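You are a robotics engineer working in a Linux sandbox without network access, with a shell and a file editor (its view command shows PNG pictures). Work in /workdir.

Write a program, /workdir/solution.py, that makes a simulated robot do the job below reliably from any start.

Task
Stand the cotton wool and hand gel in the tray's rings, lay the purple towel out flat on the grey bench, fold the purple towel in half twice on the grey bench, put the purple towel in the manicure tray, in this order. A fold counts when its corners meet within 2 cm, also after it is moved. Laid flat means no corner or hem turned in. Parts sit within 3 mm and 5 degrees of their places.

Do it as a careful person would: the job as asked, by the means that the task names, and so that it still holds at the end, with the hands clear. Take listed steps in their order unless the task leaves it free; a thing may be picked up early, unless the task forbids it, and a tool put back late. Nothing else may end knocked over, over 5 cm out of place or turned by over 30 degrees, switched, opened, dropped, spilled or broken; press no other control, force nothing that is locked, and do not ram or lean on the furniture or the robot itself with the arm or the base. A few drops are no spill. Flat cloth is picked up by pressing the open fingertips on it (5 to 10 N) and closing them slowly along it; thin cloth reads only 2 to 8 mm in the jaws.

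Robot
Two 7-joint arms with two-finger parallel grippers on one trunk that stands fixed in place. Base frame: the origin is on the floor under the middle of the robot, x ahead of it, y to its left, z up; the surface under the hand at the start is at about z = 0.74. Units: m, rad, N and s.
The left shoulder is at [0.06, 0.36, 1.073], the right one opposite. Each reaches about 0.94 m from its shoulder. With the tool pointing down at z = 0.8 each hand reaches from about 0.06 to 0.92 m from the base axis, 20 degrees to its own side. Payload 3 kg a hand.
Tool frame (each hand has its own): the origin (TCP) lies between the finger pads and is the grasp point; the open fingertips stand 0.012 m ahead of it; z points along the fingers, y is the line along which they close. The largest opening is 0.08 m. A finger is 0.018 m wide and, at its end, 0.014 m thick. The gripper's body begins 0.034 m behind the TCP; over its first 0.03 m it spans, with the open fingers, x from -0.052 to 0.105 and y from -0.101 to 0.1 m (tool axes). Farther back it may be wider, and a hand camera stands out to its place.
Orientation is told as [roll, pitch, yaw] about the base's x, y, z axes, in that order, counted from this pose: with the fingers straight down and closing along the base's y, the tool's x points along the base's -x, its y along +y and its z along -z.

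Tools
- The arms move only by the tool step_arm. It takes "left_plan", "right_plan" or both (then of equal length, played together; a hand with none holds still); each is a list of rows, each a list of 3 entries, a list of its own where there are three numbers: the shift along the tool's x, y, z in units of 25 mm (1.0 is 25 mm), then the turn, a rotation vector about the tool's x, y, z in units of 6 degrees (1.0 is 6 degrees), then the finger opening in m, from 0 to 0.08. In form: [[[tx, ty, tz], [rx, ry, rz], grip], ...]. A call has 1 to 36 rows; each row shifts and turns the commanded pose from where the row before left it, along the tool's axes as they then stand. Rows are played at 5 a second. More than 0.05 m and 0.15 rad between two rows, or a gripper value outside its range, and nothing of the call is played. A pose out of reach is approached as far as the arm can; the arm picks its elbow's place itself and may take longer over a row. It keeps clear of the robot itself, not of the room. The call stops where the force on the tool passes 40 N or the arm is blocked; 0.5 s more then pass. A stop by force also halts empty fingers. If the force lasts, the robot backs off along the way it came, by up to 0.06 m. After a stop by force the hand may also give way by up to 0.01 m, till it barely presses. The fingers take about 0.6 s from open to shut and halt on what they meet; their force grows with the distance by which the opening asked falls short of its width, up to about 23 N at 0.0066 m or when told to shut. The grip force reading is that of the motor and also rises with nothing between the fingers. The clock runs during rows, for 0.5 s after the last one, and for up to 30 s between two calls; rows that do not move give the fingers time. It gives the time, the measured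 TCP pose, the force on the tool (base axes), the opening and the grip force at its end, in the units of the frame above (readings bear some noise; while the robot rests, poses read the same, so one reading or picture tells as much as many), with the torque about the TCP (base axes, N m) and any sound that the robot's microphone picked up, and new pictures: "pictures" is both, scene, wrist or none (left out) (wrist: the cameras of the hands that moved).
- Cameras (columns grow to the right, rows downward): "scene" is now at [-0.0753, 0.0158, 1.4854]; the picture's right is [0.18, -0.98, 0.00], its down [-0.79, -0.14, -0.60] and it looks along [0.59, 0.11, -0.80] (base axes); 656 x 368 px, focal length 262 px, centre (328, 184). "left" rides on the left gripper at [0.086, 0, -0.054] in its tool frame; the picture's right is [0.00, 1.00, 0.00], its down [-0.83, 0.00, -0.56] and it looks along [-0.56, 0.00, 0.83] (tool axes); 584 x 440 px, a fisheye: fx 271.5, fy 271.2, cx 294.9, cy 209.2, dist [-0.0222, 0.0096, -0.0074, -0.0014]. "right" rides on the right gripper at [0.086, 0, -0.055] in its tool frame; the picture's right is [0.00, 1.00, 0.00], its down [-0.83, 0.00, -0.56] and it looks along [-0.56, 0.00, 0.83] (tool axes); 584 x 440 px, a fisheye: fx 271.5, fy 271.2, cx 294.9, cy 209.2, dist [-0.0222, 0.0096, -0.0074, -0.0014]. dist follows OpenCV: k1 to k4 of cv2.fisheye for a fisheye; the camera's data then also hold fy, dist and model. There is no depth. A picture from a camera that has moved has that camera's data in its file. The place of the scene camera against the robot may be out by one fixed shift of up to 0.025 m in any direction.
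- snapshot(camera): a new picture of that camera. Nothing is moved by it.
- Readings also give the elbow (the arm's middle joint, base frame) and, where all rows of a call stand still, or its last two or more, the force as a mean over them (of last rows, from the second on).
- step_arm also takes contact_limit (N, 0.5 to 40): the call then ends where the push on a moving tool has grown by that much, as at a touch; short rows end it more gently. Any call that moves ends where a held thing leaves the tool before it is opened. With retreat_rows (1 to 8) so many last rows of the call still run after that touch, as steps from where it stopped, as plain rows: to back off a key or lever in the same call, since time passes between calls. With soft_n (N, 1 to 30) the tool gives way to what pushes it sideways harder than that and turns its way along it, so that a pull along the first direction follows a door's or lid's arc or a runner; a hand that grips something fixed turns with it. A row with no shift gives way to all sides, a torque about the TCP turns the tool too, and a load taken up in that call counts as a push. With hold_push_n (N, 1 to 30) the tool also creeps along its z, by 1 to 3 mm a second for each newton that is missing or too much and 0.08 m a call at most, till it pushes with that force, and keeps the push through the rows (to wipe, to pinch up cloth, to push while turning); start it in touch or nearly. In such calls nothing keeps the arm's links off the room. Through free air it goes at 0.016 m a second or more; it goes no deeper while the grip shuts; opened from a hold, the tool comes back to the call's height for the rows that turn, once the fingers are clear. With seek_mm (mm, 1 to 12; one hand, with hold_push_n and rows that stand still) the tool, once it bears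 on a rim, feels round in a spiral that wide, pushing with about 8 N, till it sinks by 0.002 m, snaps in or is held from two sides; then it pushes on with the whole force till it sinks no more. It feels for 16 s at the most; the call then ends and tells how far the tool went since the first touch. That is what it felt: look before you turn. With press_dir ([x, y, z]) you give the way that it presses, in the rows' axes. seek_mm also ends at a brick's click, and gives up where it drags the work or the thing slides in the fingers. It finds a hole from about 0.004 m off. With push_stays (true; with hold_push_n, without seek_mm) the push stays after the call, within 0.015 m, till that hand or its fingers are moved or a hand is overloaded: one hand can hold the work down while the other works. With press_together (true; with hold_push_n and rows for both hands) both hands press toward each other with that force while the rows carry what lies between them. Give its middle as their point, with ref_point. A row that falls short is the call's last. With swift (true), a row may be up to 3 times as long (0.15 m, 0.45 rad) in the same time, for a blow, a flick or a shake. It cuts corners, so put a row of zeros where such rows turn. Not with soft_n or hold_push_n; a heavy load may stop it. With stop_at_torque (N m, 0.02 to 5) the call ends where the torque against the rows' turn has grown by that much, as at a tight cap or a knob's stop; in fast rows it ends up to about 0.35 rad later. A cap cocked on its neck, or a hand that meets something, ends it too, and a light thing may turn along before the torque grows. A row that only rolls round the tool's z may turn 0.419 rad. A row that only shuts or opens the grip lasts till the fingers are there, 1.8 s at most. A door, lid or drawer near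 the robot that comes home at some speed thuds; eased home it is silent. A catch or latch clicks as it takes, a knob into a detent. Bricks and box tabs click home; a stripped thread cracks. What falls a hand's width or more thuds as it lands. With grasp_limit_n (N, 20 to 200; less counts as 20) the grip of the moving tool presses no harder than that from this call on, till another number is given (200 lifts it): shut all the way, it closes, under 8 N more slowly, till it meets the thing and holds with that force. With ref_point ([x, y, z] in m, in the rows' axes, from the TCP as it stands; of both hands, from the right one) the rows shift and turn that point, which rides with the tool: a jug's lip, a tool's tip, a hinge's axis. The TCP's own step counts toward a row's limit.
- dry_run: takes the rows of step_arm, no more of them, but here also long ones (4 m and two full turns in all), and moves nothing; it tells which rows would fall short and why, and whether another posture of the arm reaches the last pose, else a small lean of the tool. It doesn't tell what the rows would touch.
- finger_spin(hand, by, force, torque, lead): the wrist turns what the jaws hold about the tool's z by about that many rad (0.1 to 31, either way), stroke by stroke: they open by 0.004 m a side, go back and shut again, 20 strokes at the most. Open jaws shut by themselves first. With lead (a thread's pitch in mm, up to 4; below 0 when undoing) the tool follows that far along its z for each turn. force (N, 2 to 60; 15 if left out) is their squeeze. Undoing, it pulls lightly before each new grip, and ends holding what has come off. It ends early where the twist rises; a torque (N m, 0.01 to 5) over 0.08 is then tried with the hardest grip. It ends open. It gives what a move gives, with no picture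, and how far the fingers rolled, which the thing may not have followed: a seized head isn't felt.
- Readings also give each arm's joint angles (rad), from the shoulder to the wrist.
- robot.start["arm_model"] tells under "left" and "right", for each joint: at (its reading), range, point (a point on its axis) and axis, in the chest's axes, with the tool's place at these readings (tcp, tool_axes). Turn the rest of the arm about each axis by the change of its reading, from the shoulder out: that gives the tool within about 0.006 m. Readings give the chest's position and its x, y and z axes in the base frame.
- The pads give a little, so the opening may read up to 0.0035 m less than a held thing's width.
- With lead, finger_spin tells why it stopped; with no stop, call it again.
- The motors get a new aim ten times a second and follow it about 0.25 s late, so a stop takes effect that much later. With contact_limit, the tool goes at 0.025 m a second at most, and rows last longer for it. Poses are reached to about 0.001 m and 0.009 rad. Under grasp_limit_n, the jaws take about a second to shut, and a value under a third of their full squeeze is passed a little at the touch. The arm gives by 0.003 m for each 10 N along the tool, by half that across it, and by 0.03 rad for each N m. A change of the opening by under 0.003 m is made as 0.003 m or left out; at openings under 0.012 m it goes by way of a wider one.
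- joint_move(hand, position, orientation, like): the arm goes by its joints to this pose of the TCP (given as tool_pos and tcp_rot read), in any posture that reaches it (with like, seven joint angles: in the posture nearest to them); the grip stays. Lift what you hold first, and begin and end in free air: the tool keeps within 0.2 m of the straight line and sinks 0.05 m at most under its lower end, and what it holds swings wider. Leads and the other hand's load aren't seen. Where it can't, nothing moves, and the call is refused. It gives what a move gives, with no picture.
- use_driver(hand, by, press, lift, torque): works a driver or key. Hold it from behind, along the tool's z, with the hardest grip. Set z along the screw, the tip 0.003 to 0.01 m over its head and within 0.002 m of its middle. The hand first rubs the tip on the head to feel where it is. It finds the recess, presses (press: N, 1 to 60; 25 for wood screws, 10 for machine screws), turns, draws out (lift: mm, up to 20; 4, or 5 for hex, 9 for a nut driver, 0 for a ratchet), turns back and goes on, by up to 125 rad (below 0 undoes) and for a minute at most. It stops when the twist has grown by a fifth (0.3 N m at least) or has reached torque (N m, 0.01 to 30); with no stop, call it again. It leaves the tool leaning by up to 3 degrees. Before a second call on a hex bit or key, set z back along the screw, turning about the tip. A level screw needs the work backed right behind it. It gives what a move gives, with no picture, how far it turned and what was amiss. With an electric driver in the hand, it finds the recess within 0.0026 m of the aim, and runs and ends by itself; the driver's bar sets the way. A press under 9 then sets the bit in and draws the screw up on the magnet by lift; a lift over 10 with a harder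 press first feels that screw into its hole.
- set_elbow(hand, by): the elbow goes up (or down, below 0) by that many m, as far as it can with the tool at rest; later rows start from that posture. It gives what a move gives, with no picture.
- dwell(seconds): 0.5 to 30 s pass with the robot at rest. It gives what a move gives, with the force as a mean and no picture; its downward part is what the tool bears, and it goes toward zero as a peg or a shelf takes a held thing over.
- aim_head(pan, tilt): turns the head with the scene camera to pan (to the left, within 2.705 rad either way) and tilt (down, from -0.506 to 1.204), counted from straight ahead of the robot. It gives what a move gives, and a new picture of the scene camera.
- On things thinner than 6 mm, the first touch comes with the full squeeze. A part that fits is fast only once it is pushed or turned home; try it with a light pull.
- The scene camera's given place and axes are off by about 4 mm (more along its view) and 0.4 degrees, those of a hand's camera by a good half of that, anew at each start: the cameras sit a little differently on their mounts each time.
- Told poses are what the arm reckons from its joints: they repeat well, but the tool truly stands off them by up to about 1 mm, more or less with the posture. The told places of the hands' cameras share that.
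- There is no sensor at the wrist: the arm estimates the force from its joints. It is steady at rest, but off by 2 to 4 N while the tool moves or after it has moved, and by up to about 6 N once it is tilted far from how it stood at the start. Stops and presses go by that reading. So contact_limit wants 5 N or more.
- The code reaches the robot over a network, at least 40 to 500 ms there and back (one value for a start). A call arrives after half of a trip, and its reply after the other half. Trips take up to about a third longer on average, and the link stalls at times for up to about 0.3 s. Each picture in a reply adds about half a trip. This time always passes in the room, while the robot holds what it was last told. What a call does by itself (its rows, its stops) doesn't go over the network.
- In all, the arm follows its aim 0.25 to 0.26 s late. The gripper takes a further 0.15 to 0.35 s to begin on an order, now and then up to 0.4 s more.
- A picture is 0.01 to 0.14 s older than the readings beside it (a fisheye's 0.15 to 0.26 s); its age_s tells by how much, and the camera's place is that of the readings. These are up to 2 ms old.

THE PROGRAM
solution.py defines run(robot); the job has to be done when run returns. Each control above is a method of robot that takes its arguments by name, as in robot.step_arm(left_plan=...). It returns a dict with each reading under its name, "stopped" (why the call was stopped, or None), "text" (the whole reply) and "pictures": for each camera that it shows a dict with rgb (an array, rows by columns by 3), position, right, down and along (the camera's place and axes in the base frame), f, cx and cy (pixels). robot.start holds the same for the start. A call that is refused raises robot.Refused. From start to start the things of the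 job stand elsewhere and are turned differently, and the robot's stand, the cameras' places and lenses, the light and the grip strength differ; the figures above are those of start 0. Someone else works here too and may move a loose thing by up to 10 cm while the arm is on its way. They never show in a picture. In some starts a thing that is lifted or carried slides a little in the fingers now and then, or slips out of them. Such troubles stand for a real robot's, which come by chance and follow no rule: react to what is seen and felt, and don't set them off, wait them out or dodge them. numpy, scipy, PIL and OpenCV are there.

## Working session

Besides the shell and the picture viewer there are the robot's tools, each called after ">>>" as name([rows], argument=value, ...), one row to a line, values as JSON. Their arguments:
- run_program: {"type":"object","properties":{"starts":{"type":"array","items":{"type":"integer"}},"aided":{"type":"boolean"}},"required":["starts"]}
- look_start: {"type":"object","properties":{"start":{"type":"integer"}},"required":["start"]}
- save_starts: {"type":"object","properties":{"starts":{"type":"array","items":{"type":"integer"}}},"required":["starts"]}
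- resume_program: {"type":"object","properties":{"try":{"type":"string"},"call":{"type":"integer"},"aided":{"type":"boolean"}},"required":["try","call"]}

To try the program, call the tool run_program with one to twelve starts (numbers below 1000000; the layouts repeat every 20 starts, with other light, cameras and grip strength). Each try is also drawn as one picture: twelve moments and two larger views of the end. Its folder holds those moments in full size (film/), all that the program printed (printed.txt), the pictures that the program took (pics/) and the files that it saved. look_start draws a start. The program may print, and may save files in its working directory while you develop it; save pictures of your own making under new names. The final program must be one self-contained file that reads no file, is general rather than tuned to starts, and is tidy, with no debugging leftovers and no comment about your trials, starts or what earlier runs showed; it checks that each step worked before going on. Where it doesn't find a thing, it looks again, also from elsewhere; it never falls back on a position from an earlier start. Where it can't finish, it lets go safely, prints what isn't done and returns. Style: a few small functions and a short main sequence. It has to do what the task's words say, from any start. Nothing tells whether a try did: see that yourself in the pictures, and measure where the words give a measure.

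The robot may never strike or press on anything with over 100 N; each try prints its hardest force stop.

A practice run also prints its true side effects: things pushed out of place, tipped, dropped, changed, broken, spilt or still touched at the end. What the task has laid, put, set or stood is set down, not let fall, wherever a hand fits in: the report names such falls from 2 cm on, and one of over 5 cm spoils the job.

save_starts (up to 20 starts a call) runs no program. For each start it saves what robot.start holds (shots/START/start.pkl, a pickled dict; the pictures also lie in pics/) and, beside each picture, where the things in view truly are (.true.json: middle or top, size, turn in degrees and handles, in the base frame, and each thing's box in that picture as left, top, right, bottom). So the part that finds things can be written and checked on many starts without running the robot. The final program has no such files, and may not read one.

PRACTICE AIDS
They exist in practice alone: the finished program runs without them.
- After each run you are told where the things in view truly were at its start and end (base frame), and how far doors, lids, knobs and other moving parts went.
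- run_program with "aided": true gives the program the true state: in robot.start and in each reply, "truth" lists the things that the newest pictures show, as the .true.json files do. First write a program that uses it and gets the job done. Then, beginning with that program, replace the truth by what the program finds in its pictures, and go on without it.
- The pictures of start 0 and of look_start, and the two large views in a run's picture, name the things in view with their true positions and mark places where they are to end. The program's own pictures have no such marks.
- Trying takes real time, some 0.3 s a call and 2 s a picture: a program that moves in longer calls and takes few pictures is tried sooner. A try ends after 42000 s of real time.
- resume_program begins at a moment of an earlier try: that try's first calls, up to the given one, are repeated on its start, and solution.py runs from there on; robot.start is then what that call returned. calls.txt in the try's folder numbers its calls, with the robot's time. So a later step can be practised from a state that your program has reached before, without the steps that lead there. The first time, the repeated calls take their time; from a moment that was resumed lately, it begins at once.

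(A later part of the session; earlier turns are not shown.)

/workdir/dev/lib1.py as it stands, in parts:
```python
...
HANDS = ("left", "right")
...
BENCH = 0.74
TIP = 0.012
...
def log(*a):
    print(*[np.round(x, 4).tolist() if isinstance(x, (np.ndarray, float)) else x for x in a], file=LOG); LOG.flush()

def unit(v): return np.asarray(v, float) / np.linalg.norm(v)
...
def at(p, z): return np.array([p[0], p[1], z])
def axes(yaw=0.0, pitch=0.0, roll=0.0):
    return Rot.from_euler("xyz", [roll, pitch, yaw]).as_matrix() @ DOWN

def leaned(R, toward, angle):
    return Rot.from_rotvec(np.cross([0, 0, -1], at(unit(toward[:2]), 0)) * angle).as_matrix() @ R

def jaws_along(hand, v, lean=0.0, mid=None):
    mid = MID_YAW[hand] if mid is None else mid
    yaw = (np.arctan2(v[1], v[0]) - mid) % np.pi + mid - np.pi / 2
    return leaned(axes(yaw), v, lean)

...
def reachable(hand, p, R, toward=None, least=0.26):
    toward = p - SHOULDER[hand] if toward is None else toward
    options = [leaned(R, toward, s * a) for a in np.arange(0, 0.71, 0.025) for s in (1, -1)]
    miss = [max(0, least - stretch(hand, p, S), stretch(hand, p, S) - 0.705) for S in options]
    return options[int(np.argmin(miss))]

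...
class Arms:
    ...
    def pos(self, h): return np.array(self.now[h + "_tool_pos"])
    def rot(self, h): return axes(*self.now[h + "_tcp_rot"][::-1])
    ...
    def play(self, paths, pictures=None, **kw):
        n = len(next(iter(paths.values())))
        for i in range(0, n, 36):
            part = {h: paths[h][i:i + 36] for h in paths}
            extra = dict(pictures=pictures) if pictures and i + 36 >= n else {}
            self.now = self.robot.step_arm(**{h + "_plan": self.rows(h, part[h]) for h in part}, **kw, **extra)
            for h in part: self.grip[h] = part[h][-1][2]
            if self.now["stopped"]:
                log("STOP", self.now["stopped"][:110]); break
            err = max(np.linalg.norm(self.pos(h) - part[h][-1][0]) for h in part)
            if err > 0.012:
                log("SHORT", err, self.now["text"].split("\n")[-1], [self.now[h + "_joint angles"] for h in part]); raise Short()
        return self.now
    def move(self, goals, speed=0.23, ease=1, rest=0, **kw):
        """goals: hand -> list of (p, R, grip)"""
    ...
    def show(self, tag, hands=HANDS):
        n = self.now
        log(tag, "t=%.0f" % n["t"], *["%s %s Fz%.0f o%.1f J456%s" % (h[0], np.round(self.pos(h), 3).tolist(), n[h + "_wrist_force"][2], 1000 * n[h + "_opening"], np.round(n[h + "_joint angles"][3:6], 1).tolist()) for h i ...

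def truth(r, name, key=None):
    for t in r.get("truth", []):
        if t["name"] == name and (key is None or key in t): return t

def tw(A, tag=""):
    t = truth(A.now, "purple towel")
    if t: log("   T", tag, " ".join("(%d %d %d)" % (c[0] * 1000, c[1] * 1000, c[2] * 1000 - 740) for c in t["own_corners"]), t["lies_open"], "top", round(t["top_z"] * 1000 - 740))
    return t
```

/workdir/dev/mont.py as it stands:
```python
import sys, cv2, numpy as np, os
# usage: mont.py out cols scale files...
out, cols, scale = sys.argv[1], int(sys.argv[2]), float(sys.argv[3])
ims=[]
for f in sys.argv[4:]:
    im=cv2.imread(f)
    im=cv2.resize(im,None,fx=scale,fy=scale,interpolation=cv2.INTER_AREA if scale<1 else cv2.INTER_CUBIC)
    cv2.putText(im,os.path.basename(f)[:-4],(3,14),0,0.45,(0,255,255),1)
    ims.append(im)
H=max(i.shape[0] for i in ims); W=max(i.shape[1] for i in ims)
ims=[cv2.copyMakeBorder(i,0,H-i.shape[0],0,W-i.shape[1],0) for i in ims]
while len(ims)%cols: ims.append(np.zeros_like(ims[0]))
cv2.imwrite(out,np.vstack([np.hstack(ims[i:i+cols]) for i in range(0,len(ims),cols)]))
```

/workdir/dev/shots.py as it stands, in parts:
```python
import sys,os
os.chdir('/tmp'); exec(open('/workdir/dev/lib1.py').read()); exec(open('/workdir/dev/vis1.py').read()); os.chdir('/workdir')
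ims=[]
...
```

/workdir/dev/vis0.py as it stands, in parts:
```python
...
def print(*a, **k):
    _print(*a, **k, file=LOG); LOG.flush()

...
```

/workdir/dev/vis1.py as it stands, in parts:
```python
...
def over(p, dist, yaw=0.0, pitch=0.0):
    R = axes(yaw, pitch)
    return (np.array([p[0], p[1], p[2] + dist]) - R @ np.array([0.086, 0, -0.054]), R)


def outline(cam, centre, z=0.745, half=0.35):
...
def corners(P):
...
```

```bash
cd /workdir; cat > dev/t2.py <<'E'
import json,numpy as np,glob
for s in range(20):
    T={}
    for f in glob.glob(f'shots/{s}/pics/*.true.json'):
        for t in json.load(open(f))['things']:
            T[t['name']+('_top' if 'top' in t else '')]=t
    tr=T['manicure tray']; c=T.get('manicure tray_top',{}).get('top',[0,0])
    g=lambda n: np.round(T[n]['centre'][:2],3).tolist() if n in T else None
    print(s,'off %.3f'%(T['grey bench_top']['top'][1]+0.31),'bx %.3f'%T['grey bench_top']['top'][0],'tray',tr['centre'][:2],tr['yaw'],'comp',c[:2],'jar',g('cotton wool jar'),'gel',g('hand gel bottle'),'tw',g('purple towel'))
E
python3 dev/t2.py
```

```text
0 off 0.000 bx 0.647 tray [0.489, 0.246] -5.0 comp [0.532, 0.242] jar [0.528, 0.494] gel [0.43, 0.487] tw [0.497, -0.038]
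1 off 0.000 bx 0.647 tray [0.558, 0.272] -90.0 comp [0.559, 0.228] jar [0.533, 0.51] gel [0.43, 0.478] tw [0.51, -0.133]
2 off -0.100 bx 0.647 tray [0.559, 0.149] -6.0 comp [0.602, 0.144] jar [0.524, 0.377] gel [0.403, 0.398] tw [0.475, -0.217]
3 off 0.050 bx 0.647 tray [0.504, 0.308] -96.0 comp [0.5, 0.265] jar [0.5, 0.556] gel [0.411, 0.505] tw [0.499, -0.025]
4 off 0.000 bx 0.647 tray [0.477, 0.251] -93.0 comp [0.475, 0.208] jar [0.539, 0.506] gel [0.425, 0.469] tw [0.506, -0.052]
5 off 0.000 bx 0.647 tray [0.454, 0.253] -174.0 comp [0.41, 0.248] jar [0.509, 0.51] gel [0.419, 0.483] tw [0.456, -0.128]
6 off -0.100 bx 0.647 tray [0.557, 0.162] -89.0 comp [0.557, 0.119] jar [0.534, 0.402] gel [0.409, 0.374] tw [0.527, -0.268]
7 off 0.000 bx 0.647 tray [0.534, 0.255] -101.0 comp [0.526, 0.212] jar [0.536, 0.497] gel [0.429, 0.493] tw [0.536, -0.093]
8 off 0.000 bx 0.647 tray [0.497, 0.242] -81.0 comp [0.504, 0.199] jar [0.497, 0.507] gel [0.431, 0.455] tw [0.455, -0.073]
9 off 0.000 bx 0.647 tray [0.438, 0.243] -93.0 comp [0.436, 0.199] jar [0.508, 0.446] gel [0.418, 0.471] tw [0.476, -0.068]
10 off 0.000 bx 0.647 tray [0.464, 0.257] -99.0 comp [0.457, 0.214] jar [0.504, 0.5] gel [0.411, 0.483] tw [0.486, -0.085]
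11 off 0.000 bx 0.647 tray [0.438, 0.243] -88.0 comp [0.439, 0.199] jar [0.527, 0.471] gel [0.409, 0.492] tw [0.459, -0.071]
12 off 0.000 bx 0.647 tray [0.466, 0.263] -83.0 comp [0.471, 0.22] jar [0.49, 0.48] gel [0.403, 0.467] tw [0.503, -0.045]
13 off -0.100 bx 0.647 tray [0.433, 0.148] -92.0 comp [0.432, 0.104] jar [0.544, 0.399] gel [0.41, 0.385] tw [0.547, -0.261]
14 off 0.100 bx 0.647 tray [0.492, 0.364] -87.0 comp [0.494, 0.321] jar [0.521, 0.597] gel [0.422, 0.596] tw [0.518, 0.023]
15 off 0.000 bx 0.647 tray [0.491, 0.269] -88.0 comp [0.492, 0.225] jar [0.501, 0.473] gel [0.404, 0.49] tw [0.476, -0.181]
16 off 0.000 bx 0.647 tray [0.485, 0.268] -90.0 comp [0.485, 0.224] jar [0.492, 0.481] gel [0.402, 0.474] tw [0.519, -0.044]
17 off -0.050 bx 0.647 tray [0.476, 0.2] 90.0 comp [0.477, 0.243] jar [0.506, 0.421] gel [0.409, 0.426] tw [0.472, -0.139]
18 off 0.000 bx 0.647 tray [0.509, 0.267] -95.0 comp [0.505, 0.224] jar [0.51, 0.498] gel [0.417, 0.498] tw [0.515, -0.133]
19 off 0.000 bx 0.647 tray [0.481, 0.247] -81.0 comp [0.487, 0.204] jar [0.516, 0.472] gel [0.404, 0.451] tw [0.507, -0.15]
```

```bash
cd /workdir; python3 - <<'E'
s=open('dev/lib1.py').read()
s=s.replace('''log("SHORT", err, self.now["text"].split("\\n")[-1], ''','''log("SHORT", err, [l[:200] for l in self.now["text"].split("\\n") if "reach" in l or "short" in l or "clear" in l], ''')
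open('dev/lib1.py','w').write(s)
E
cat > dev/cloth2.py <<'E'
import os
X, Y = np.array([1.0, 0.0]), np.array([0.0, 1.0])
PARK = {"left": (np.array([0.47, 0.27, 0.95]), axes(-1.0)), "right": (np.array([0.50, -0.38, 0.98]), axes(1.2))}
SHOTS = []
RNG = np.random.default_rng(int.from_bytes(os.urandom(4), "little"))
def pick(name, *v):
    x = v[RNG.integers(len(v))]; log("PARAM", name, x); return x

def K(A): return np.array(truth(A.now, "purple towel")["own_corners"])
def keep(A, tag):
    t = tw(A, tag); SHOTS.append((tag, A.now["pictures"], t)); pickle.dump(SHOTS, open("shots.pkl", "wb"))

def survey(A, c, dist=0.33):
    p, R = over(at(c, BENCH), dist, np.pi / 2, 0.4)
    r = A.move({"right": (p, R, 0.08), "left": PARK["left"]}, rest=1, pictures="wrist"); keep(A, "survey")
    P, area = outline(r["pictures"]["right"], c)
    return P, corners(P), K(A)[:, :2]

def pinch(A, G, z, w=0.04, depth=0.03, tilt=0.0, end=0.005, n=5, sweep=1.0):
    def pose(h, o):
        e, v, R = G[h]
        off = depth - (sweep * o + (1 - sweep) * w) / 2
        return at(e + v * off, z + (o / 2 + 0.014) * np.sin(tilt) + 0.015 * (w - o)), leaned(R, v, tilt)
    goals = {}
    for h in G:
        p, R = pose(h, w); top = p + [0, 0, 0.06]
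        goals[h] = [(top, reachable(h, top, R, least=0.245), w), (p + [0, 0, 0.02], R)]
    A.move(goals)
    A.move({h: pose(h, w) for h in G}, speed=0.05); A.show("pressed", G)
    paths = {h: [(*pose(h, o), o if o > 0.0125 and o > end + 1e-6 else 0.0) for o in np.linspace(w, end, n + 1)[1:]] for h in G}
    A.play({h: paths[h] + paths[h][-1:] * 2 for h in G}, pictures="wrist"); A.show("pinched", G); keep(A, "pinched")

def flatten(A, C, k, y0):
    cl, cr = (min(C, key=lambda q: np.linalg.norm(q["p"] - k[i])) for i in (2, 3))
    G = {}
    for h, q, u, v in (("left", cl, cl["fore"], cl["back"]), ("right", cr, cr["back"], cr["fore"])):
        nrm = np.array([-u[1], u[0]]); nrm *= np.sign(nrm @ v)
        G[h] = (q["p"] + 0.016 * u, nrm, jaws_along(h, nrm))
    pinch(A, G, 0.7545)
    side = {"left": 0.121, "right": -0.121}
    def both(W, **kw):
        A.move({h: [(np.array([x, y0 + side[h], z]), reachable(h, np.array([x, y0 + side[h], z]), jaws_along(h, X), X)) for x, z in W] for h in HANDS}, **kw)
    both([(0.44, 0.88), (0.40, 1.05), (0.30, 1.195)], speed=0.17, ease=5, rest=5); A.show("hang"); tw(A)
    both([(0.32, 1.178), (0.39, 1.145), (0.465, 1.10), (0.555, 1.015), (0.645, 0.89), (0.70, 0.79), (0.71, 0.766)], speed=0.15, ease=3); tw(A, "laid")
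    release(A, {h: X * 0.012 for h in HANDS}, 0.04)

def release(A, out, w):
    A.move({h: (None, None, w) for h in out}, pictures="wrist"); keep(A, "opened")
    goals = {}
    for h in out:
        p = A.pos(h) + at(out[h], 0.03); q = p + [0, 0, 0.09]
        goals[h] = [(p, reachable(h, p, A.rot(h))), (q, reachable(h, q, A.rot(h)))]
    A.move(goals, speed=0.15, rest=1, pictures="wrist"); keep(A, "released")

def lay(A, E, d, L, zend, lean, zfloor=BENCH, via=0.0):
    """E: hand -> (end xy, R); L: length that hangs below the fingertips"""
    z0 = zfloor + TIP + L
    D = 0.07 + 1.15 * (z0 - 0.03 - zend)
    A.move({h: [(at(A.pos(h), z0 + 0.02 + via), R), (at(e - d * D, z0 + 0.02 + via), leaned(R, -d, lean))] for h, (e, R) in E.items()}, speed=0.15, ease=3, rest=3, pictures="both"); A.show("hang", E); keep(A, "hang")
    W = [(D - 0.03, z0 - 0.012), (D - 0.07, z0 - 0.03), (0, zend)]
    A.move({h: [(at(e - d * s, z),) for s, z in W] for h, (e, R) in E.items()}, speed=0.12, ease=2, pictures="both"); A.show("down", E); keep(A, "down")
    release(A, {h: d * 0 for h in E}, 0.07)

def fold1(A, k, y0):
    near = sorted(k, key=lambda p: p[0])[:2]; far = sorted(k, key=lambda p: p[0])[2:]
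    a, b = np.mean(near, 0), np.mean(far, 0)
    u = unit(b - a); v = np.array([-u[1], u[0]])
    w, inset, lean = pick("w1", 0.04, 0.06), pick("inset", 0.04, 0.07), pick("lean1", 0, 0.2)
    P = {"left": a + inset * u, "right": b - inset * u}
    G = {h: (P[h], v, jaws_along(h, v, mid=0)) for h in HANDS}
    A.move({h: (at(P[h], 0.88), G[h][2]) for h in G})
    pinch(A, G, 0.7545, w=w, depth=w / 2, sweep=0, n=int(w / 0.008))
    m, half = (P["left"] + P["right"]) / 2, np.linalg.norm(P["left"] - P["right"]) / 2
    E = {h: (np.array([m[0] + s * half, y0 + 0.075]), axes(0)) for h, s in (("left", -1), ("right", 1))}
    lay(A, E, Y, 0.1375 - w / 2, 0.774, lean)

def fold2(A, k, y0):
    near = sorted(k, key=lambda p: p[0])[:2]; far = sorted(k, key=lambda p: p[0])[2:]
    a, b = np.mean(near, 0), np.mean(far, 0)
    u = unit(b - a); v = np.array([-u[1], u[0]])
    w, across, lean = pick("w2", 0.05, 0.07), pick("across", 0.06, 0.085), pick("lean2", 0, 0.2)
    p = (a + b) / 2 + v * across
    G = {"left": (p, u, jaws_along("left", u))}
    A.move({"left": (at(p, 0.88), G["left"][2]), "right": PARK["right"]})
    pinch(A, G, 0.7595, w=w, depth=w / 2, sweep=0, n=int(w / 0.008))
    lay(A, {"left": (np.array([0.54, y0 + 0.04]), jaws_along("left", X))}, X, 0.215 - w / 2, 0.787, lean)

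def transfer(A, comp):
    c = A.pos("left")[:2]
    p, R = over(at([0.45, c[1]], BENCH), 0.25, -np.pi / 2, 0.3)
    r = A.move({"left": (p, R)}, rest=1, pictures="wrist"); keep(A, "survey")
    P, area = outline(r["pictures"]["left"], [0.45, c[1]], z=0.756, half=0.18)
    mid = (P[:, 1].min() + P[:, 1].max()) / 2
    e = np.array([P[np.abs(P[:, 1] - mid) < 0.02, 0].max(), mid]); log("crease", e, P.min(0), P.max(0))
    depth, tilt = pick("depth3", 0.035, 0.05), pick("tilt3", 0.15, 0.22)
    pinch(A, {"left": (e, -X, jaws_along("left", X))}, 0.7535, w=depth + 0.012, depth=depth, tilt=tilt, end=0.01, n=6)
    d = np.array([-np.sin(np.radians(comp["yaw"])), np.cos(np.radians(comp["yaw"]))]); d *= np.sign(d @ [1, -0.8])
    R = axes(np.arctan2(d[1], d[0]) - np.pi / 2)
    A.move({"left": (at(A.pos("left") - [0.1, 0, 0], 0.98), jaws_along("left", X))}, speed=0.12)
    lay(A, {"left": (np.array(comp["top"][:2]) + d * 0.085, R)}, d, 0.185, 0.791, 0.1, zfloor=0.744, via=0.02)
    p, R = over(at(comp["top"], BENCH), 0.25, np.arctan2(d[1], d[0]) - np.pi / 2, 0.3)
    A.move({"left": (p, R)}, rest=1, pictures="wrist"); keep(A, "survey")
E
cat > dev/e8.py <<'E'
def run(robot):
    A = Arms(robot); t0 = time.time()
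    c = np.array(tw(A)["centre"]); y0 = truth(A.now, "grey bench")["top"][1] + 0.31 - 0.115
    comp = truth(A.now, "manicure tray", "top")
    try:
        P, C, k = survey(A, c + [-0.03, -0.04, 0], 0.28)
        flatten(A, C, k, y0); log("== fold1")
        fold1(A, K(A)[:, :2], y0); log("== fold2")
        fold2(A, K(A)[:, :2], y0); log("== transfer")
        transfer(A, comp)
    except Short: pass
    log("wall", time.time() - t0)
E
cat dev/lib1.py dev/vis1.py dev/cloth2.py dev/e8.py > solution.py; python3 -c "import ast;ast.parse(open('solution.py').read())"
```

```text
(no output)
```

>>> run_program(starts=[101,102,104,105,107,114], aided=true)

```text
start 101: the program ran to its end; ended at 27 s after 9 calls; force stops 0; side effects: none; picture: runs/010_start101/film.png
truly, at the start (base frame, m): manicure tray middle [0.558, 0.272, 0.75], turned -90.0 degrees; cotton wool jar middle [0.533, 0.51, 0.774], turned -100.0 degrees; hand gel bottle middle [0.43, 0.478, 0.784], turned -105.0 degrees; purple towel middle [0.51, -0.133, 0.76], its own corners [[0.564, -0.098, 0.743], [0.498, -0.03, 0.743], [0.402, -0.053, 0.745], [0.455, -0.313, 0.753]], 35% lying open; grey bench top [0.647, -0.31, 0.74], turned 90.0 degrees; manicure tray top [0.559, 0.228, 0.744], turned 90.0 degrees; yellow powder jar middle [0.611, -0.39, 0.761], turned -90.0 degrees; black powder jar middle [0.546, -0.39, 0.761], turned -90.0 degrees; green lacquer bottle middle [0.676, -0.39, 0.774], turned -90.0 degrees; red lacquer bottle middle [0.741, -0.39, 0.774], turned -90.0 degrees; beige powder jar middle [0.611, -0.455, 0.761], turned -90.0 degrees; purple powder jar middle [0.546, -0.455, 0.761], turned -90.0 degrees; orange lacquer bottle middle [0.676,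 -0.455, 0.774], turned -90.0 degrees; blue lacquer bottle middle [0.741, -0.455, 0.774], turned -90.0 degrees; stepped side middle [0.639, -0.519, 0.801], turned -90.0 degrees; stepped side middle [0.639, -0.571, 0.801], turned -90.0 degrees
truly, at the end (base frame, m): manicure tray middle [0.558, 0.272, 0.75], turned -90.0 degrees; cotton wool jar middle [0.533, 0.51, 0.774], turned -100.0 degrees; hand gel bottle middle [0.43, 0.478, 0.784], turned -105.0 degrees; purple towel middle [0.558, -0.115, 0.744], its own corners [[0.348, -0.255, 0.745], [0.347, 0.02, 0.743], [0.69, 0.022, 0.755], [0.698, -0.252, 0.753]], 89% lying open; grey bench top [0.647, -0.31, 0.74], turned 90.0 degrees; manicure tray top [0.559, 0.228, 0.744], turned 90.0 degrees; green lacquer bottle middle [0.676, -0.39, 0.774], turned -90.0 degrees; red lacquer bottle middle [0.741, -0.39, 0.774], turned -90.0 degrees; yellow powder jar middle [0.611, -0.39, 0.761], turned -90.0 degrees; black powder jar middle [0.546, -0.39, 0.761], turned -90.0 degrees; orange lacquer bottle middle [0.676, -0.455, 0.774], turned -90.0 degrees; blue lacquer bottle middle [0.741, -0.455, 0.774], turned -90.0 degrees; beige powder jar middle [0.611, -0.455, 0.761], turned -90.0 degrees; purple powder jar middle [0.546, -0.455, 0.761], turned -90.0 degrees; stepped side middle [0.639, -0.519, 0.801], turned -90.0 degrees; rack nut middle [0.771, -0.52, 0.746], turned -90.0 degrees

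start 102: the program ran to its end; ended at 35 s after 10 calls; force stops 0; side effects: none; picture: runs/010_start102/film.png
truly, at the start (base frame, m): manicure tray middle [0.559, 0.149, 0.75], turned -6.0 degrees; cotton wool jar middle [0.524, 0.377, 0.774], turned -89.0 degrees; hand gel bottle middle [0.403, 0.398, 0.784], turned -96.0 degrees; purple towel middle [0.475, -0.217, 0.762], its own corners [[0.537, -0.193, 0.743], [0.488, -0.112, 0.743], [0.378, -0.127, 0.752], [0.401, -0.388, 0.753]], 33% lying open; grey bench top [0.647, -0.41, 0.74], turned 90.0 degrees; manicure tray top [0.602, 0.144, 0.744], turned 174.0 degrees; black powder jar middle [0.546, -0.49, 0.761], turned -90.0 degrees; yellow powder jar middle [0.611, -0.49, 0.761], turned -90.0 degrees; green lacquer bottle middle [0.676, -0.49, 0.774], turned -90.0 degrees; purple powder jar middle [0.546, -0.555, 0.761], turned -90.0 degrees; beige powder jar middle [0.611, -0.555, 0.761], turned -90.0 degrees; red lacquer bottle middle [0.741, -0.49, 0.774], turned -90.0 degrees
truly, at the end (base frame, m): manicure tray middle [0.559, 0.149, 0.75], turned -6.0 degrees; cotton wool jar middle [0.524, 0.377, 0.774], turned -89.0 degrees; hand gel bottle middle [0.403, 0.398, 0.784], turned -96.0 degrees; purple towel middle [0.55, -0.224, 0.744], its own corners [[0.348, -0.375, 0.745], [0.329, -0.1, 0.744], [0.717, -0.082, 0.772], [0.697, -0.351, 0.751]], 92% lying open; grey bench top [0.647, -0.41, 0.74], turned 90.0 degrees; manicure tray top [0.602, 0.144, 0.744], turned 174.0 degrees; green lacquer bottle middle [0.676, -0.49, 0.774], turned -90.0 degrees; yellow powder jar middle [0.611, -0.49, 0.761], turned -90.0 degrees; red lacquer bottle middle [0.741, -0.49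, 0.774], turned -90.0 degrees; black powder jar middle [0.546, -0.49, 0.761], turned -90.0 degrees; orange lacquer bottle middle [0.676, -0.555, 0.774], turned -90.0 degrees; beige powder jar middle [0.611, -0.555, 0.761], turned -90.0 degrees; blue lacquer bottle middle [0.741, -0.555, 0.774], turned -90.0 degrees; purple powder jar middle [0.546, -0.555, 0.761], turned -90.0 degrees; stepped side middle [0.639, -0.619, 0.801], turned -90.0 degrees; slotted block middle [0.639, -0.645, 0.748], turned -90.0 degrees

start 104: the program ran to its end; ended at 27 s after 9 calls; force stops 0; side effects: none; picture: runs/010_start104/film.png
truly, at the start (base frame, m): manicure tray middle [0.477, 0.251, 0.75], turned -93.0 degrees; cotton wool jar middle [0.539, 0.506, 0.774], turned -76.0 degrees; hand gel bottle middle [0.425, 0.469, 0.784], turned -102.0 degrees; purple towel middle [0.506, -0.053, 0.761], its own corners [[0.56, -0.017, 0.743], [0.492, 0.046, 0.743], [0.395, 0.026, 0.748], [0.457, -0.232, 0.75]], 33% lying open; grey bench top [0.647, -0.31, 0.74], turned 90.0 degrees; manicure tray top [0.475, 0.207, 0.744], turned 87.0 degrees; black powder jar middle [0.546, -0.39, 0.761], turned -90.0 degrees; yellow powder jar middle [0.611, -0.39, 0.761], turned -90.0 degrees; green lacquer bottle middle [0.676, -0.39, 0.774], turned -90.0 degrees; red lacquer bottle middle [0.741, -0.39, 0.774], turned -90.0 degrees
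truly, at the end (base frame, m): manicure tray middle [0.477, 0.251, 0.75], turned -93.0 degrees; cotton wool jar middle [0.539, 0.506, 0.774], turned -76.0 degrees; hand gel bottle middle [0.425, 0.469, 0.784], turned -102.0 degrees; purple towel middle [0.556, -0.124, 0.744], its own corners [[0.346, -0.267, 0.745], [0.341, 0.008, 0.744], [0.702, 0.019, 0.753], [0.701, -0.247, 0.76]], 91% lying open; grey bench top [0.647, -0.31, 0.74], turned 90.0 degrees; manicure tray top [0.475, 0.207, 0.744], turned 87.0 degrees; green lacquer bottle middle [0.676, -0.39, 0.774], turned -90.0 degrees; red lacquer bottle middle [0.741, -0.39, 0.774], turned -90.0 degrees; yellow powder jar middle [0.611, -0.39, 0.761], turned -90.0 degrees; black powder jar middle [0.546, -0.39, 0.761], turned -90.0 degrees; orange lacquer bottle middle [0.676, -0.455, 0.774], turned -90.0 degrees; blue lacquer bottle middle [0.741, -0.455, 0.774], turned -90.0 degrees; beige powder jar middle [0.611, -0.455, 0.761], turned -90.0 degrees; purple powder jar middle [0.546, -0.455, 0.761], turned -90.0 degrees; stepped side middle [0.639, -0.519, 0.801], turned -90.0 degrees; rack nut middle [0.771, -0.52, 0.746], turned -90.0 degrees

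start 105: the program ran to its end; ended at 28 s after 9 calls; force stops 0; side effects: none; picture: runs/010_start105/film.png
truly, at the start (base frame, m): manicure tray middle [0.454, 0.253, 0.75], turned -174.0 degrees; cotton wool jar middle [0.509, 0.51, 0.774], turned -90.0 degrees; hand gel bottle middle [0.419, 0.483, 0.784], turned -100.0 degrees; purple towel middle [0.456, -0.128, 0.76], its own corners [[0.514, -0.091, 0.743], [0.459, -0.02, 0.743], [0.356, -0.043, 0.744], [0.396, -0.303, 0.752]], 34% lying open; grey bench top [0.647, -0.31, 0.74], turned 90.0 degrees; manicure tray top [0.41, 0.248, 0.744], turned 6.0 degrees; yellow powder jar middle [0.611, -0.39, 0.761], turned -90.0 degrees; black powder jar middle [0.546, -0.39, 0.761], turned -90.0 degrees; green lacquer bottle middle [0.676, -0.39, 0.774], turned -90.0 degrees; red lacquer bottle middle [0.741, -0.39, 0.774], turned -90.0 degrees; beige powder jar middle [0.611, -0.455, 0.761], turned -90.0 degrees; purple powder jar middle [0.546, -0.455, 0.761], turned -90.0 degrees; orange lacquer bottle middle [0.676, -0.455, 0.774], turned -90.0 degrees; blue lacquer bottle middle [0.741, -0.455, 0.774], turned -90.0 degrees; stepped side middle [0.639, -0.519, 0.801], turned -90.0 degrees; stepped side middle [0.639, -0.571, 0.801], turned -90.0 degrees
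truly, at the end (base frame, m): manicure tray middle [0.454, 0.253, 0.75], turned -174.0 degrees; cotton wool jar middle [0.509, 0.51, 0.774], turned -90.0 degrees; hand gel bottle middle [0.419, 0.483, 0.784], turned -100.0 degrees; purple towel middle [0.559, -0.114, 0.744], its own corners [[0.348, -0.252, 0.745], [0.35, 0.024, 0.744], [0.698, 0.023, 0.749], [0.696, -0.252, 0.752]], 90% lying open; grey bench top [0.647, -0.31, 0.74], turned 90.0 degrees; manicure tray top [0.41, 0.248, 0.744], turned 6.0 degrees; green lacquer bottle middle [0.676, -0.39, 0.774], turned -90.0 degrees; red lacquer bottle middle [0.741, -0.39, 0.774], turned -90.0 degrees; yellow powder jar middle [0.611, -0.39, 0.761], turned -90.0 degrees; black powder jar middle [0.546, -0.39, 0.761], turned -90.0 degrees; orange lacquer bottle middle [0.676, -0.455, 0.774], turned -90.0 degrees; blue lacquer bottle middle [0.741, -0.455, 0.774], turned -90.0 degrees; beige powder jar middle [0.611, -0.455, 0.761], turned -90.0 degrees; purple powder jar middle [0.546, -0.455, 0.761], turned -90.0 degrees; stepped side middle [0.639, -0.519, 0.801], turned -90.0 degrees; rack nut middle [0.771, -0.52, 0.746], turned -90.0 degrees

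start 107: the program ran to its end; ended at 29 s after 9 calls; force stops 0; side effects: none; picture: runs/010_start107/film.png
truly, at the start (base frame, m): manicure tray middle [0.534, 0.255, 0.75], turned -101.0 degrees; cotton wool jar middle [0.536, 0.497, 0.774], turned -87.0 degrees; hand gel bottle middle [0.429, 0.493, 0.784], turned -103.0 degrees; purple towel middle [0.536, -0.093, 0.761], its own corners [[0.589, -0.059, 0.743], [0.521, 0.012, 0.743], [0.431, -0.01, 0.744], [0.477, -0.269, 0.753]], 36% lying open; grey bench top [0.647, -0.31, 0.74], turned 90.0 degrees; manicure tray top [0.526, 0.212, 0.744], turned 79.0 degrees; yellow powder jar middle [0.611, -0.39, 0.761], turned -90.0 degrees; green lacquer bottle middle [0.676, -0.39, 0.774], turned -90.0 degrees; black powder jar middle [0.546, -0.39, 0.761], turned -90.0 degrees; red lacquer bottle middle [0.741, -0.39, 0.774], turned -90.0 degrees; beige powder jar middle [0.611, -0.455, 0.761], turned -90.0 degrees; orange lacquer bottle middle [0.676, -0.455, 0.774], turned -90.0 degrees; purple powder jar middle [0.546, -0.455, 0.761], turned -90.0 degrees; blue lacquer bottle middle [0.741, -0.455, 0.774], turned -90.0 degrees; stepped side middle [0.639, -0.519, 0.801], turned -90.0 degrees; slotted block middle [0.639, -0.545, 0.748], turned -90.0 degrees
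truly, at the end (base frame, m): manicure tray middle [0.534, 0.255, 0.75], turned -101.0 degrees; cotton wool jar middle [0.536, 0.497, 0.774], turned -87.0 degrees; hand gel bottle middle [0.429, 0.493, 0.784], turned -103.0 degrees; purple towel middle [0.556, -0.115, 0.744], its own corners [[0.345, -0.252, 0.745], [0.345, 0.023, 0.743], [0.693, 0.012, 0.751], [0.706, -0.253, 0.754]], 90% lying open; grey bench top [0.647, -0.31, 0.74], turned 90.0 degrees; manicure tray top [0.526, 0.212, 0.744], turned 79.0 degrees; green lacquer bottle middle [0.676, -0.39, 0.774], turned -90.0 degrees; red lacquer bottle middle [0.741, -0.39, 0.774], turned -90.0 degrees; yellow powder jar middle [0.611, -0.39, 0.761], turned -90.0 degrees; black powder jar middle [0.546, -0.39, 0.761], turned -90.0 degrees; orange lacquer bottle middle [0.676, -0.455, 0.774], turned -90.0 degrees; blue lacquer bottle middle [0.741, -0.455, 0.774], turned -90.0 degrees; beige powder jar middle [0.611, -0.455, 0.761], turned -90.0 degrees; purple powder jar middle [0.546, -0.455, 0.761], turned -90.0 degrees; stepped side middle [0.639, -0.519, 0.801], turned -90.0 degrees; rack nut middle [0.771, -0.52, 0.746], turned -90.0 degrees

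start 114: the program ran to its end; ended at 26 s after 9 calls; force stops 0; side effects: none; picture: runs/010_start114/film.png
truly, at the start (base frame, m): manicure tray middle [0.492, 0.364, 0.75], turned -87.0 degrees; cotton wool jar middle [0.52, 0.597, 0.774], turned -116.0 degrees; hand gel bottle middle [0.422, 0.597, 0.784], turned -74.0 degrees; purple towel middle [0.518, 0.023, 0.762], its own corners [[0.58, 0.051, 0.743], [0.525, 0.125, 0.743], [0.426, 0.116, 0.744], [0.433, -0.142, 0.753]], 35% lying open; grey bench top [0.647, -0.21, 0.74], turned 90.0 degrees; manicure tray top [0.494, 0.321, 0.744], turned 93.0 degrees; black powder jar middle [0.546, -0.29, 0.761], turned -90.0 degrees; yellow powder jar middle [0.611, -0.29, 0.761], turned -90.0 degrees; green lacquer bottle middle [0.676, -0.29, 0.774], turned -90.0 degrees; red lacquer bottle middle [0.741, -0.29, 0.774], turned -90.0 degrees; purple powder jar middle [0.546, -0.355, 0.761], turned -90.0 degrees; beige powder jar middle [0.611, -0.355, 0.761], turned -90.0 degrees; orange lacquer bottle middle [0.676, -0.355, 0.774], turned -90.0 degrees
truly, at the end (base frame, m): manicure tray middle [0.492, 0.364, 0.75], turned -87.0 degrees; cotton wool jar middle [0.52, 0.597, 0.774], turned -116.0 degrees; hand gel bottle middle [0.422, 0.597, 0.784], turned -74.0 degrees; purple towel middle [0.557, 0.004, 0.744], its own corners [[0.341, -0.126, 0.745], [0.35, 0.152, 0.744], [0.723, 0.12, 0.758], [0.696, -0.146, 0.753]], 90% lying open; grey bench top [0.647, -0.21, 0.74], turned 90.0 degrees; manicure tray top [0.494, 0.321, 0.744], turned 93.0 degrees; green lacquer bottle middle [0.676, -0.29, 0.774], turned -90.0 degrees; red lacquer bottle middle [0.741, -0.29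, 0.774], turned -90.0 degrees; yellow powder jar middle [0.611, -0.29, 0.761], turned -90.0 degrees; black powder jar middle [0.546, -0.29, 0.761], turned -90.0 degrees; orange lacquer bottle middle [0.676, -0.355, 0.774], turned -90.0 degrees; blue lacquer bottle middle [0.741, -0.355, 0.774], turned -90.0 degrees; beige powder jar middle [0.611, -0.355, 0.761], turned -90.0 degrees; purple powder jar middle [0.546, -0.355, 0.761], turned -90.0 degrees; stepped side middle [0.639, -0.419, 0.801], turned -90.0 degrees; rack nut middle [0.771, -0.42, 0.746], turned -90.0 degrees
```

```bash
cd /workdir; for r in runs/010_start10{1,2}; do tail -n 5 $r/log.txt | cut -c1-600; done; grep -h -e SHORT runs/010_start1{04,05,07,14}/log.txt | cut -c1-250; grep -h wall runs/010*/log.txt; grep -h ^pinched runs/010*/log.txt; ls -l --time-style=full-iso runs/010*/log.txt | cut -c30-
```

```text
PARAM w1 0.04
PARAM inset 0.07
PARAM lean1 0
SHORT 0.2045 ['left hand out of reach, approached as far as the arm can: row 5 (row 5: the arm would meet the other arm; short by 0.014 m and 0.07 rad)'] [[0.546, 0.613, 0.098, 1.693, -0.073, 0.836, -0.3], [-0.759, 1.213, 1.353, 1.758, -1.251, 1.3, 0.007]]
wall 283.4558
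PARAM inset 0.07
PARAM lean1 0
STOP stopped in row 9 (left hand): the arm was blocked (arm near the other arm); the commanded pose is now the meas
SHORT 0.1582 ['right hand out of reach, approached as far as the arm can: row 1 (row 1: the arm would meet the other arm; short by 0.008 m and 0.052 rad)'] [[0.08, 1.22, 1.211, 1.429, -1.176, 1.3, 0.862], [-0.934, 1.161, 1.333, 1.866, -1.229, 1.243, 0.166]]
wall 288.9897
SHORT 0.2135 ['left hand out of reach, approached as far as the arm can: row 5 (row 5: the arm would meet the other arm; short by 0.016 m and 0.07 rad)'] [[0.59, 0.618, 0.047, 1.677, -0.038, 0.845, -0.323], [-0.717, 1.112, 1.265, 1.747, -1.148, 1.223
SHORT 0.2099 ['left hand out of reach, approached as far as the arm can: row 5 (row 5: the arm would meet the other arm; short by 0.02 m and 0.105 rad)'] [[0.548, 0.62, 0.084, 1.676, -0.065, 0.843, -0.358], [-0.66, 0.976, 1.143, 1.761, -0.998, 1.115,
SHORT 0.2011 ['left hand out of reach, approached as far as the arm can: row 5 (row 5: the arm would meet the other arm; short by 0.008 m and 0.035 rad)'] [[0.614, 0.599, 0.026, 1.707, -0.019, 0.834, -0.309], [-0.661, 0.969, 1.134, 1.763, -0.991, 1.1
SHORT 0.1539 ['left hand out of reach, approached as far as the arm can: row 8 (row 8: the arm would meet the other arm; short by 0.019 m and 0.087 rad)'] [[0.749, 0.328, -0.175, 2.175, 0.089, 0.644, -0.216], [0.286, 0.682, 0.19, 1.58, -0.152, 0.895,
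wall 283.4558
wall 288.9897
wall 252.1781
wall 254.3901
wall 293.2545
wall 246.6846
pinched t=10 l [0.429, -0.077, 0.756] Fz5 o4.3 J456[2.1, -0.3, 0.4] r [0.476, -0.291, 0.756] Fz5 o4.3 J456[2.6, -0.2, 0.1]
pinched t=11 l [0.398, -0.147, 0.756] Fz4 o3.1 J456[1.9, -0.3, 0.5] r [0.419, -0.363, 0.756] Fz6 o5.9 J456[2.8, 0.1, 0.0]
pinched t=9 l [0.418, 0.004, 0.756] Fz4 o2.6 J456[2.3, -0.3, 0.3] r [0.469, -0.206, 0.756] Fz5 o5.0 J456[2.5, -0.4, 0.2]
pinched t=10 l [0.379, -0.069, 0.756] Fz7 o4.4 J456[2.2, -0.3, 0.4] r [0.414, -0.28, 0.756] Fz6 o4.4 J456[2.8, -0.1, 0.0]
pinched t=10 l [0.453, -0.038, 0.756] Fz5 o4.6 J456[2.1, -0.3, 0.4] r [0.493, -0.247, 0.756] Fz5 o4.2 J456[2.5, -0.4, 0.2]
pinched t=9 l [0.443, 0.09, 0.756] Fz4 o3.6 J456[2.5, -0.2, 0.2] r [0.449, -0.119, 0.756] Fz6 o2.9 J456[2.5, -0.4, 0.2]
 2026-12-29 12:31:36.577073796 +0000 runs/010_start101/log.txt
 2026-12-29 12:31:44.196430706 +0000 runs/010_start102/log.txt
 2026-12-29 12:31:07.862875078 +0000 runs/010_start104/log.txt
 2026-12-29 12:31:09.548113914 +0000 runs/010_start105/log.txt
 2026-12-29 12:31:48.944737302 +0000 runs/010_start107/log.txt
 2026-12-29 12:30:59.812952891 +0000 runs/010_start114/log.txt
```

```bash
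cd /workdir; grep -h -e " T laid" -e " T opened" -e " T released" runs/010_start1{01,02,05}/log.txt | cut -c1-200; ls runs/010_start105/pics; cat runs/010_start105/calls.txt | cut -c1-150; python3 dev/mont.py dev/v.png 2 0.9 $(ls runs/010_start105/pics/*_left.png | tail -2) $(ls runs/010_start105/pics/*_right.png | tail -2)
```

```text
   T laid (348 -255 5) (347 20 3) (709 13 37) (709 -250 14) 0.89 top 37
   T opened (348 -255 5) (347 20 3) (693 20 23) (698 -252 13) 0.89 top 23
   T released (348 -255 5) (347 20 3) (690 22 15) (698 -252 13) 0.89 top 23
   T laid (348 -375 5) (329 -100 4) (711 -84 24) (708 -354 14) 0.9 top 27
   T opened (348 -375 5) (329 -100 4) (713 -82 30) (697 -352 11) 0.92 top 30
   T released (348 -375 5) (329 -100 4) (717 -82 32) (697 -351 11) 0.92 top 32
   T laid (348 -252 5) (350 24 4) (709 22 15) (710 -253 14) 0.9 top 29
   T opened (348 -252 5) (350 24 4) (698 23 9) (696 -252 12) 0.9 top 22
   T released (348 -252 5) (350 24 4) (698 23 9) (696 -252 12) 0.9 top 22
000_left.json
000_left.png
000_right.json
000_right.png
000_scene.json
000_scene.png
001_left.json
001_left.png
001_right.json
001_right.png
005_left.json
005_left.png
005_right.json
005_right.png
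010_left.json
010_left.png
010_right.json
010_right.png
011_left.json
011_left.png
011_right.json
011_right.png
1 3.2 s step_arm
2 6.3 s step_arm
3 7.4 s step_arm
4 9.5 s step_arm
5 15.2 s step_arm
6 20.5 s step_arm
7 21.8 s step_arm
8 23.9 s step_arm
9 27.5 s step_arm
```

View /workdir/dev/v.png

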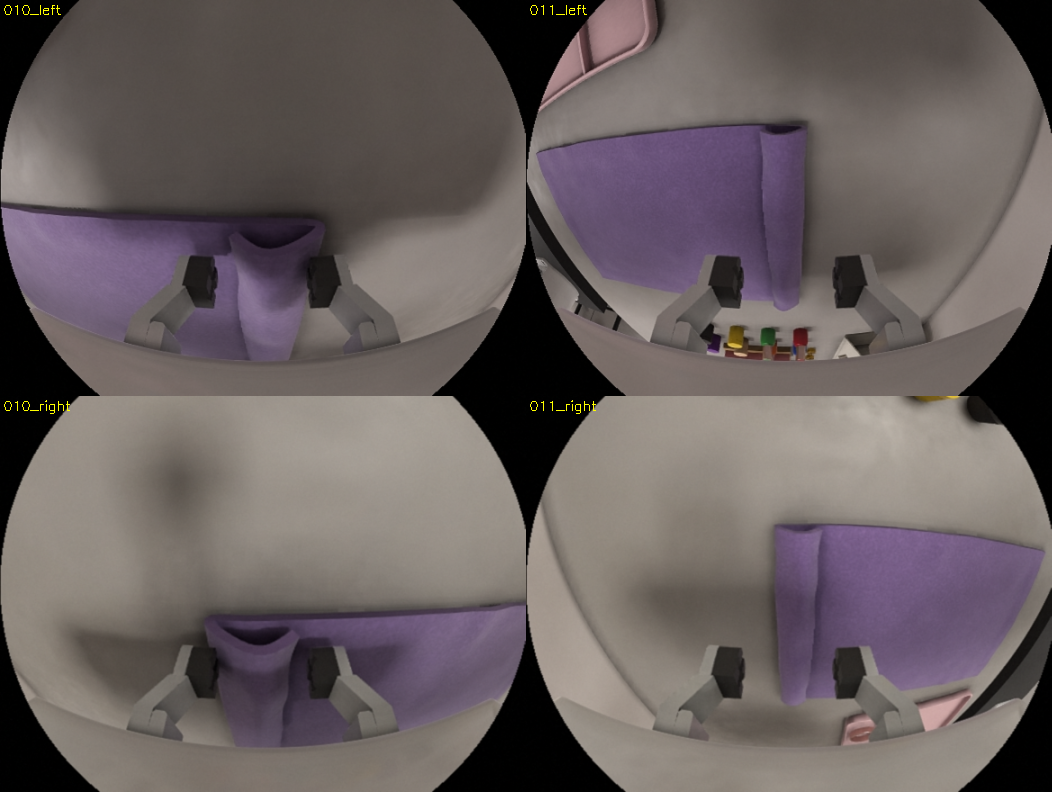

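```bash
cd /workdir; python3 - <<'E'
s=open('dev/cloth2.py').read()
s=s.replace('''(0.555, 1.015), (0.645, 0.89), (0.70, 0.79), (0.71, 0.766)], speed=0.15, ease=3); tw(A, "laid")
    release(A, {h: X * 0.012 for h in HANDS}, 0.04)''','''(0.55, 1.015), (0.635, 0.89), (0.685, 0.79), (0.695, 0.763)], speed=0.15, ease=3); tw(A, "laid")
    A.move({h: (None, None, 0.035) for h in HANDS}); tw(A, "opened")
    both([(0.735, 0.764), (0.765, 0.775), (0.775, 0.80), (0.72, 0.88)], speed=0.1, rest=1, pictures="wrist"); keep(A, "brushed")''')
s=s.replace('''    G = {h: (P[h], v, jaws_along(h, v, mid=0)) for h in HANDS}
    A.move({h: (at(P[h], 0.88), G[h][2]) for h in G})''','''    G = {h: (P[h], v, jaws_along(h, v, mid=m)) for h, m in zip(HANDS, (0, np.pi))}
    A.move({"left": [([P["left"][0] + 0.05, y0 + 0.16, 0.90], axes(-0.5)), (at(P["left"], 0.88), G["left"][2])], "right": [([P["right"][0], y0 - 0.12, 0.90], axes(2.4)), (at(P["right"], 0.88), G["right"][2])]})''')
s=s.replace('''y0 + 0.075]), axes(0)) for h, s''','''y0 + 0.075]), axes(np.pi * (s > 0))) for h, s''')
s=s.replace('''    A.move({"left": (at(p, 0.88), G["left"][2]), "right": PARK["right"]})''','''    A.move({"left": [(None,), (at(p, 0.88), G["left"][2])], "right": [([0.62, y0 - 0.15, 0.95], axes(2.4)), PARK["right"]]})''')
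open('dev/cloth2.py','w').write(s)
E
cat dev/lib1.py dev/vis1.py dev/cloth2.py dev/e8.py > solution.py
```

```text
(no output)
```

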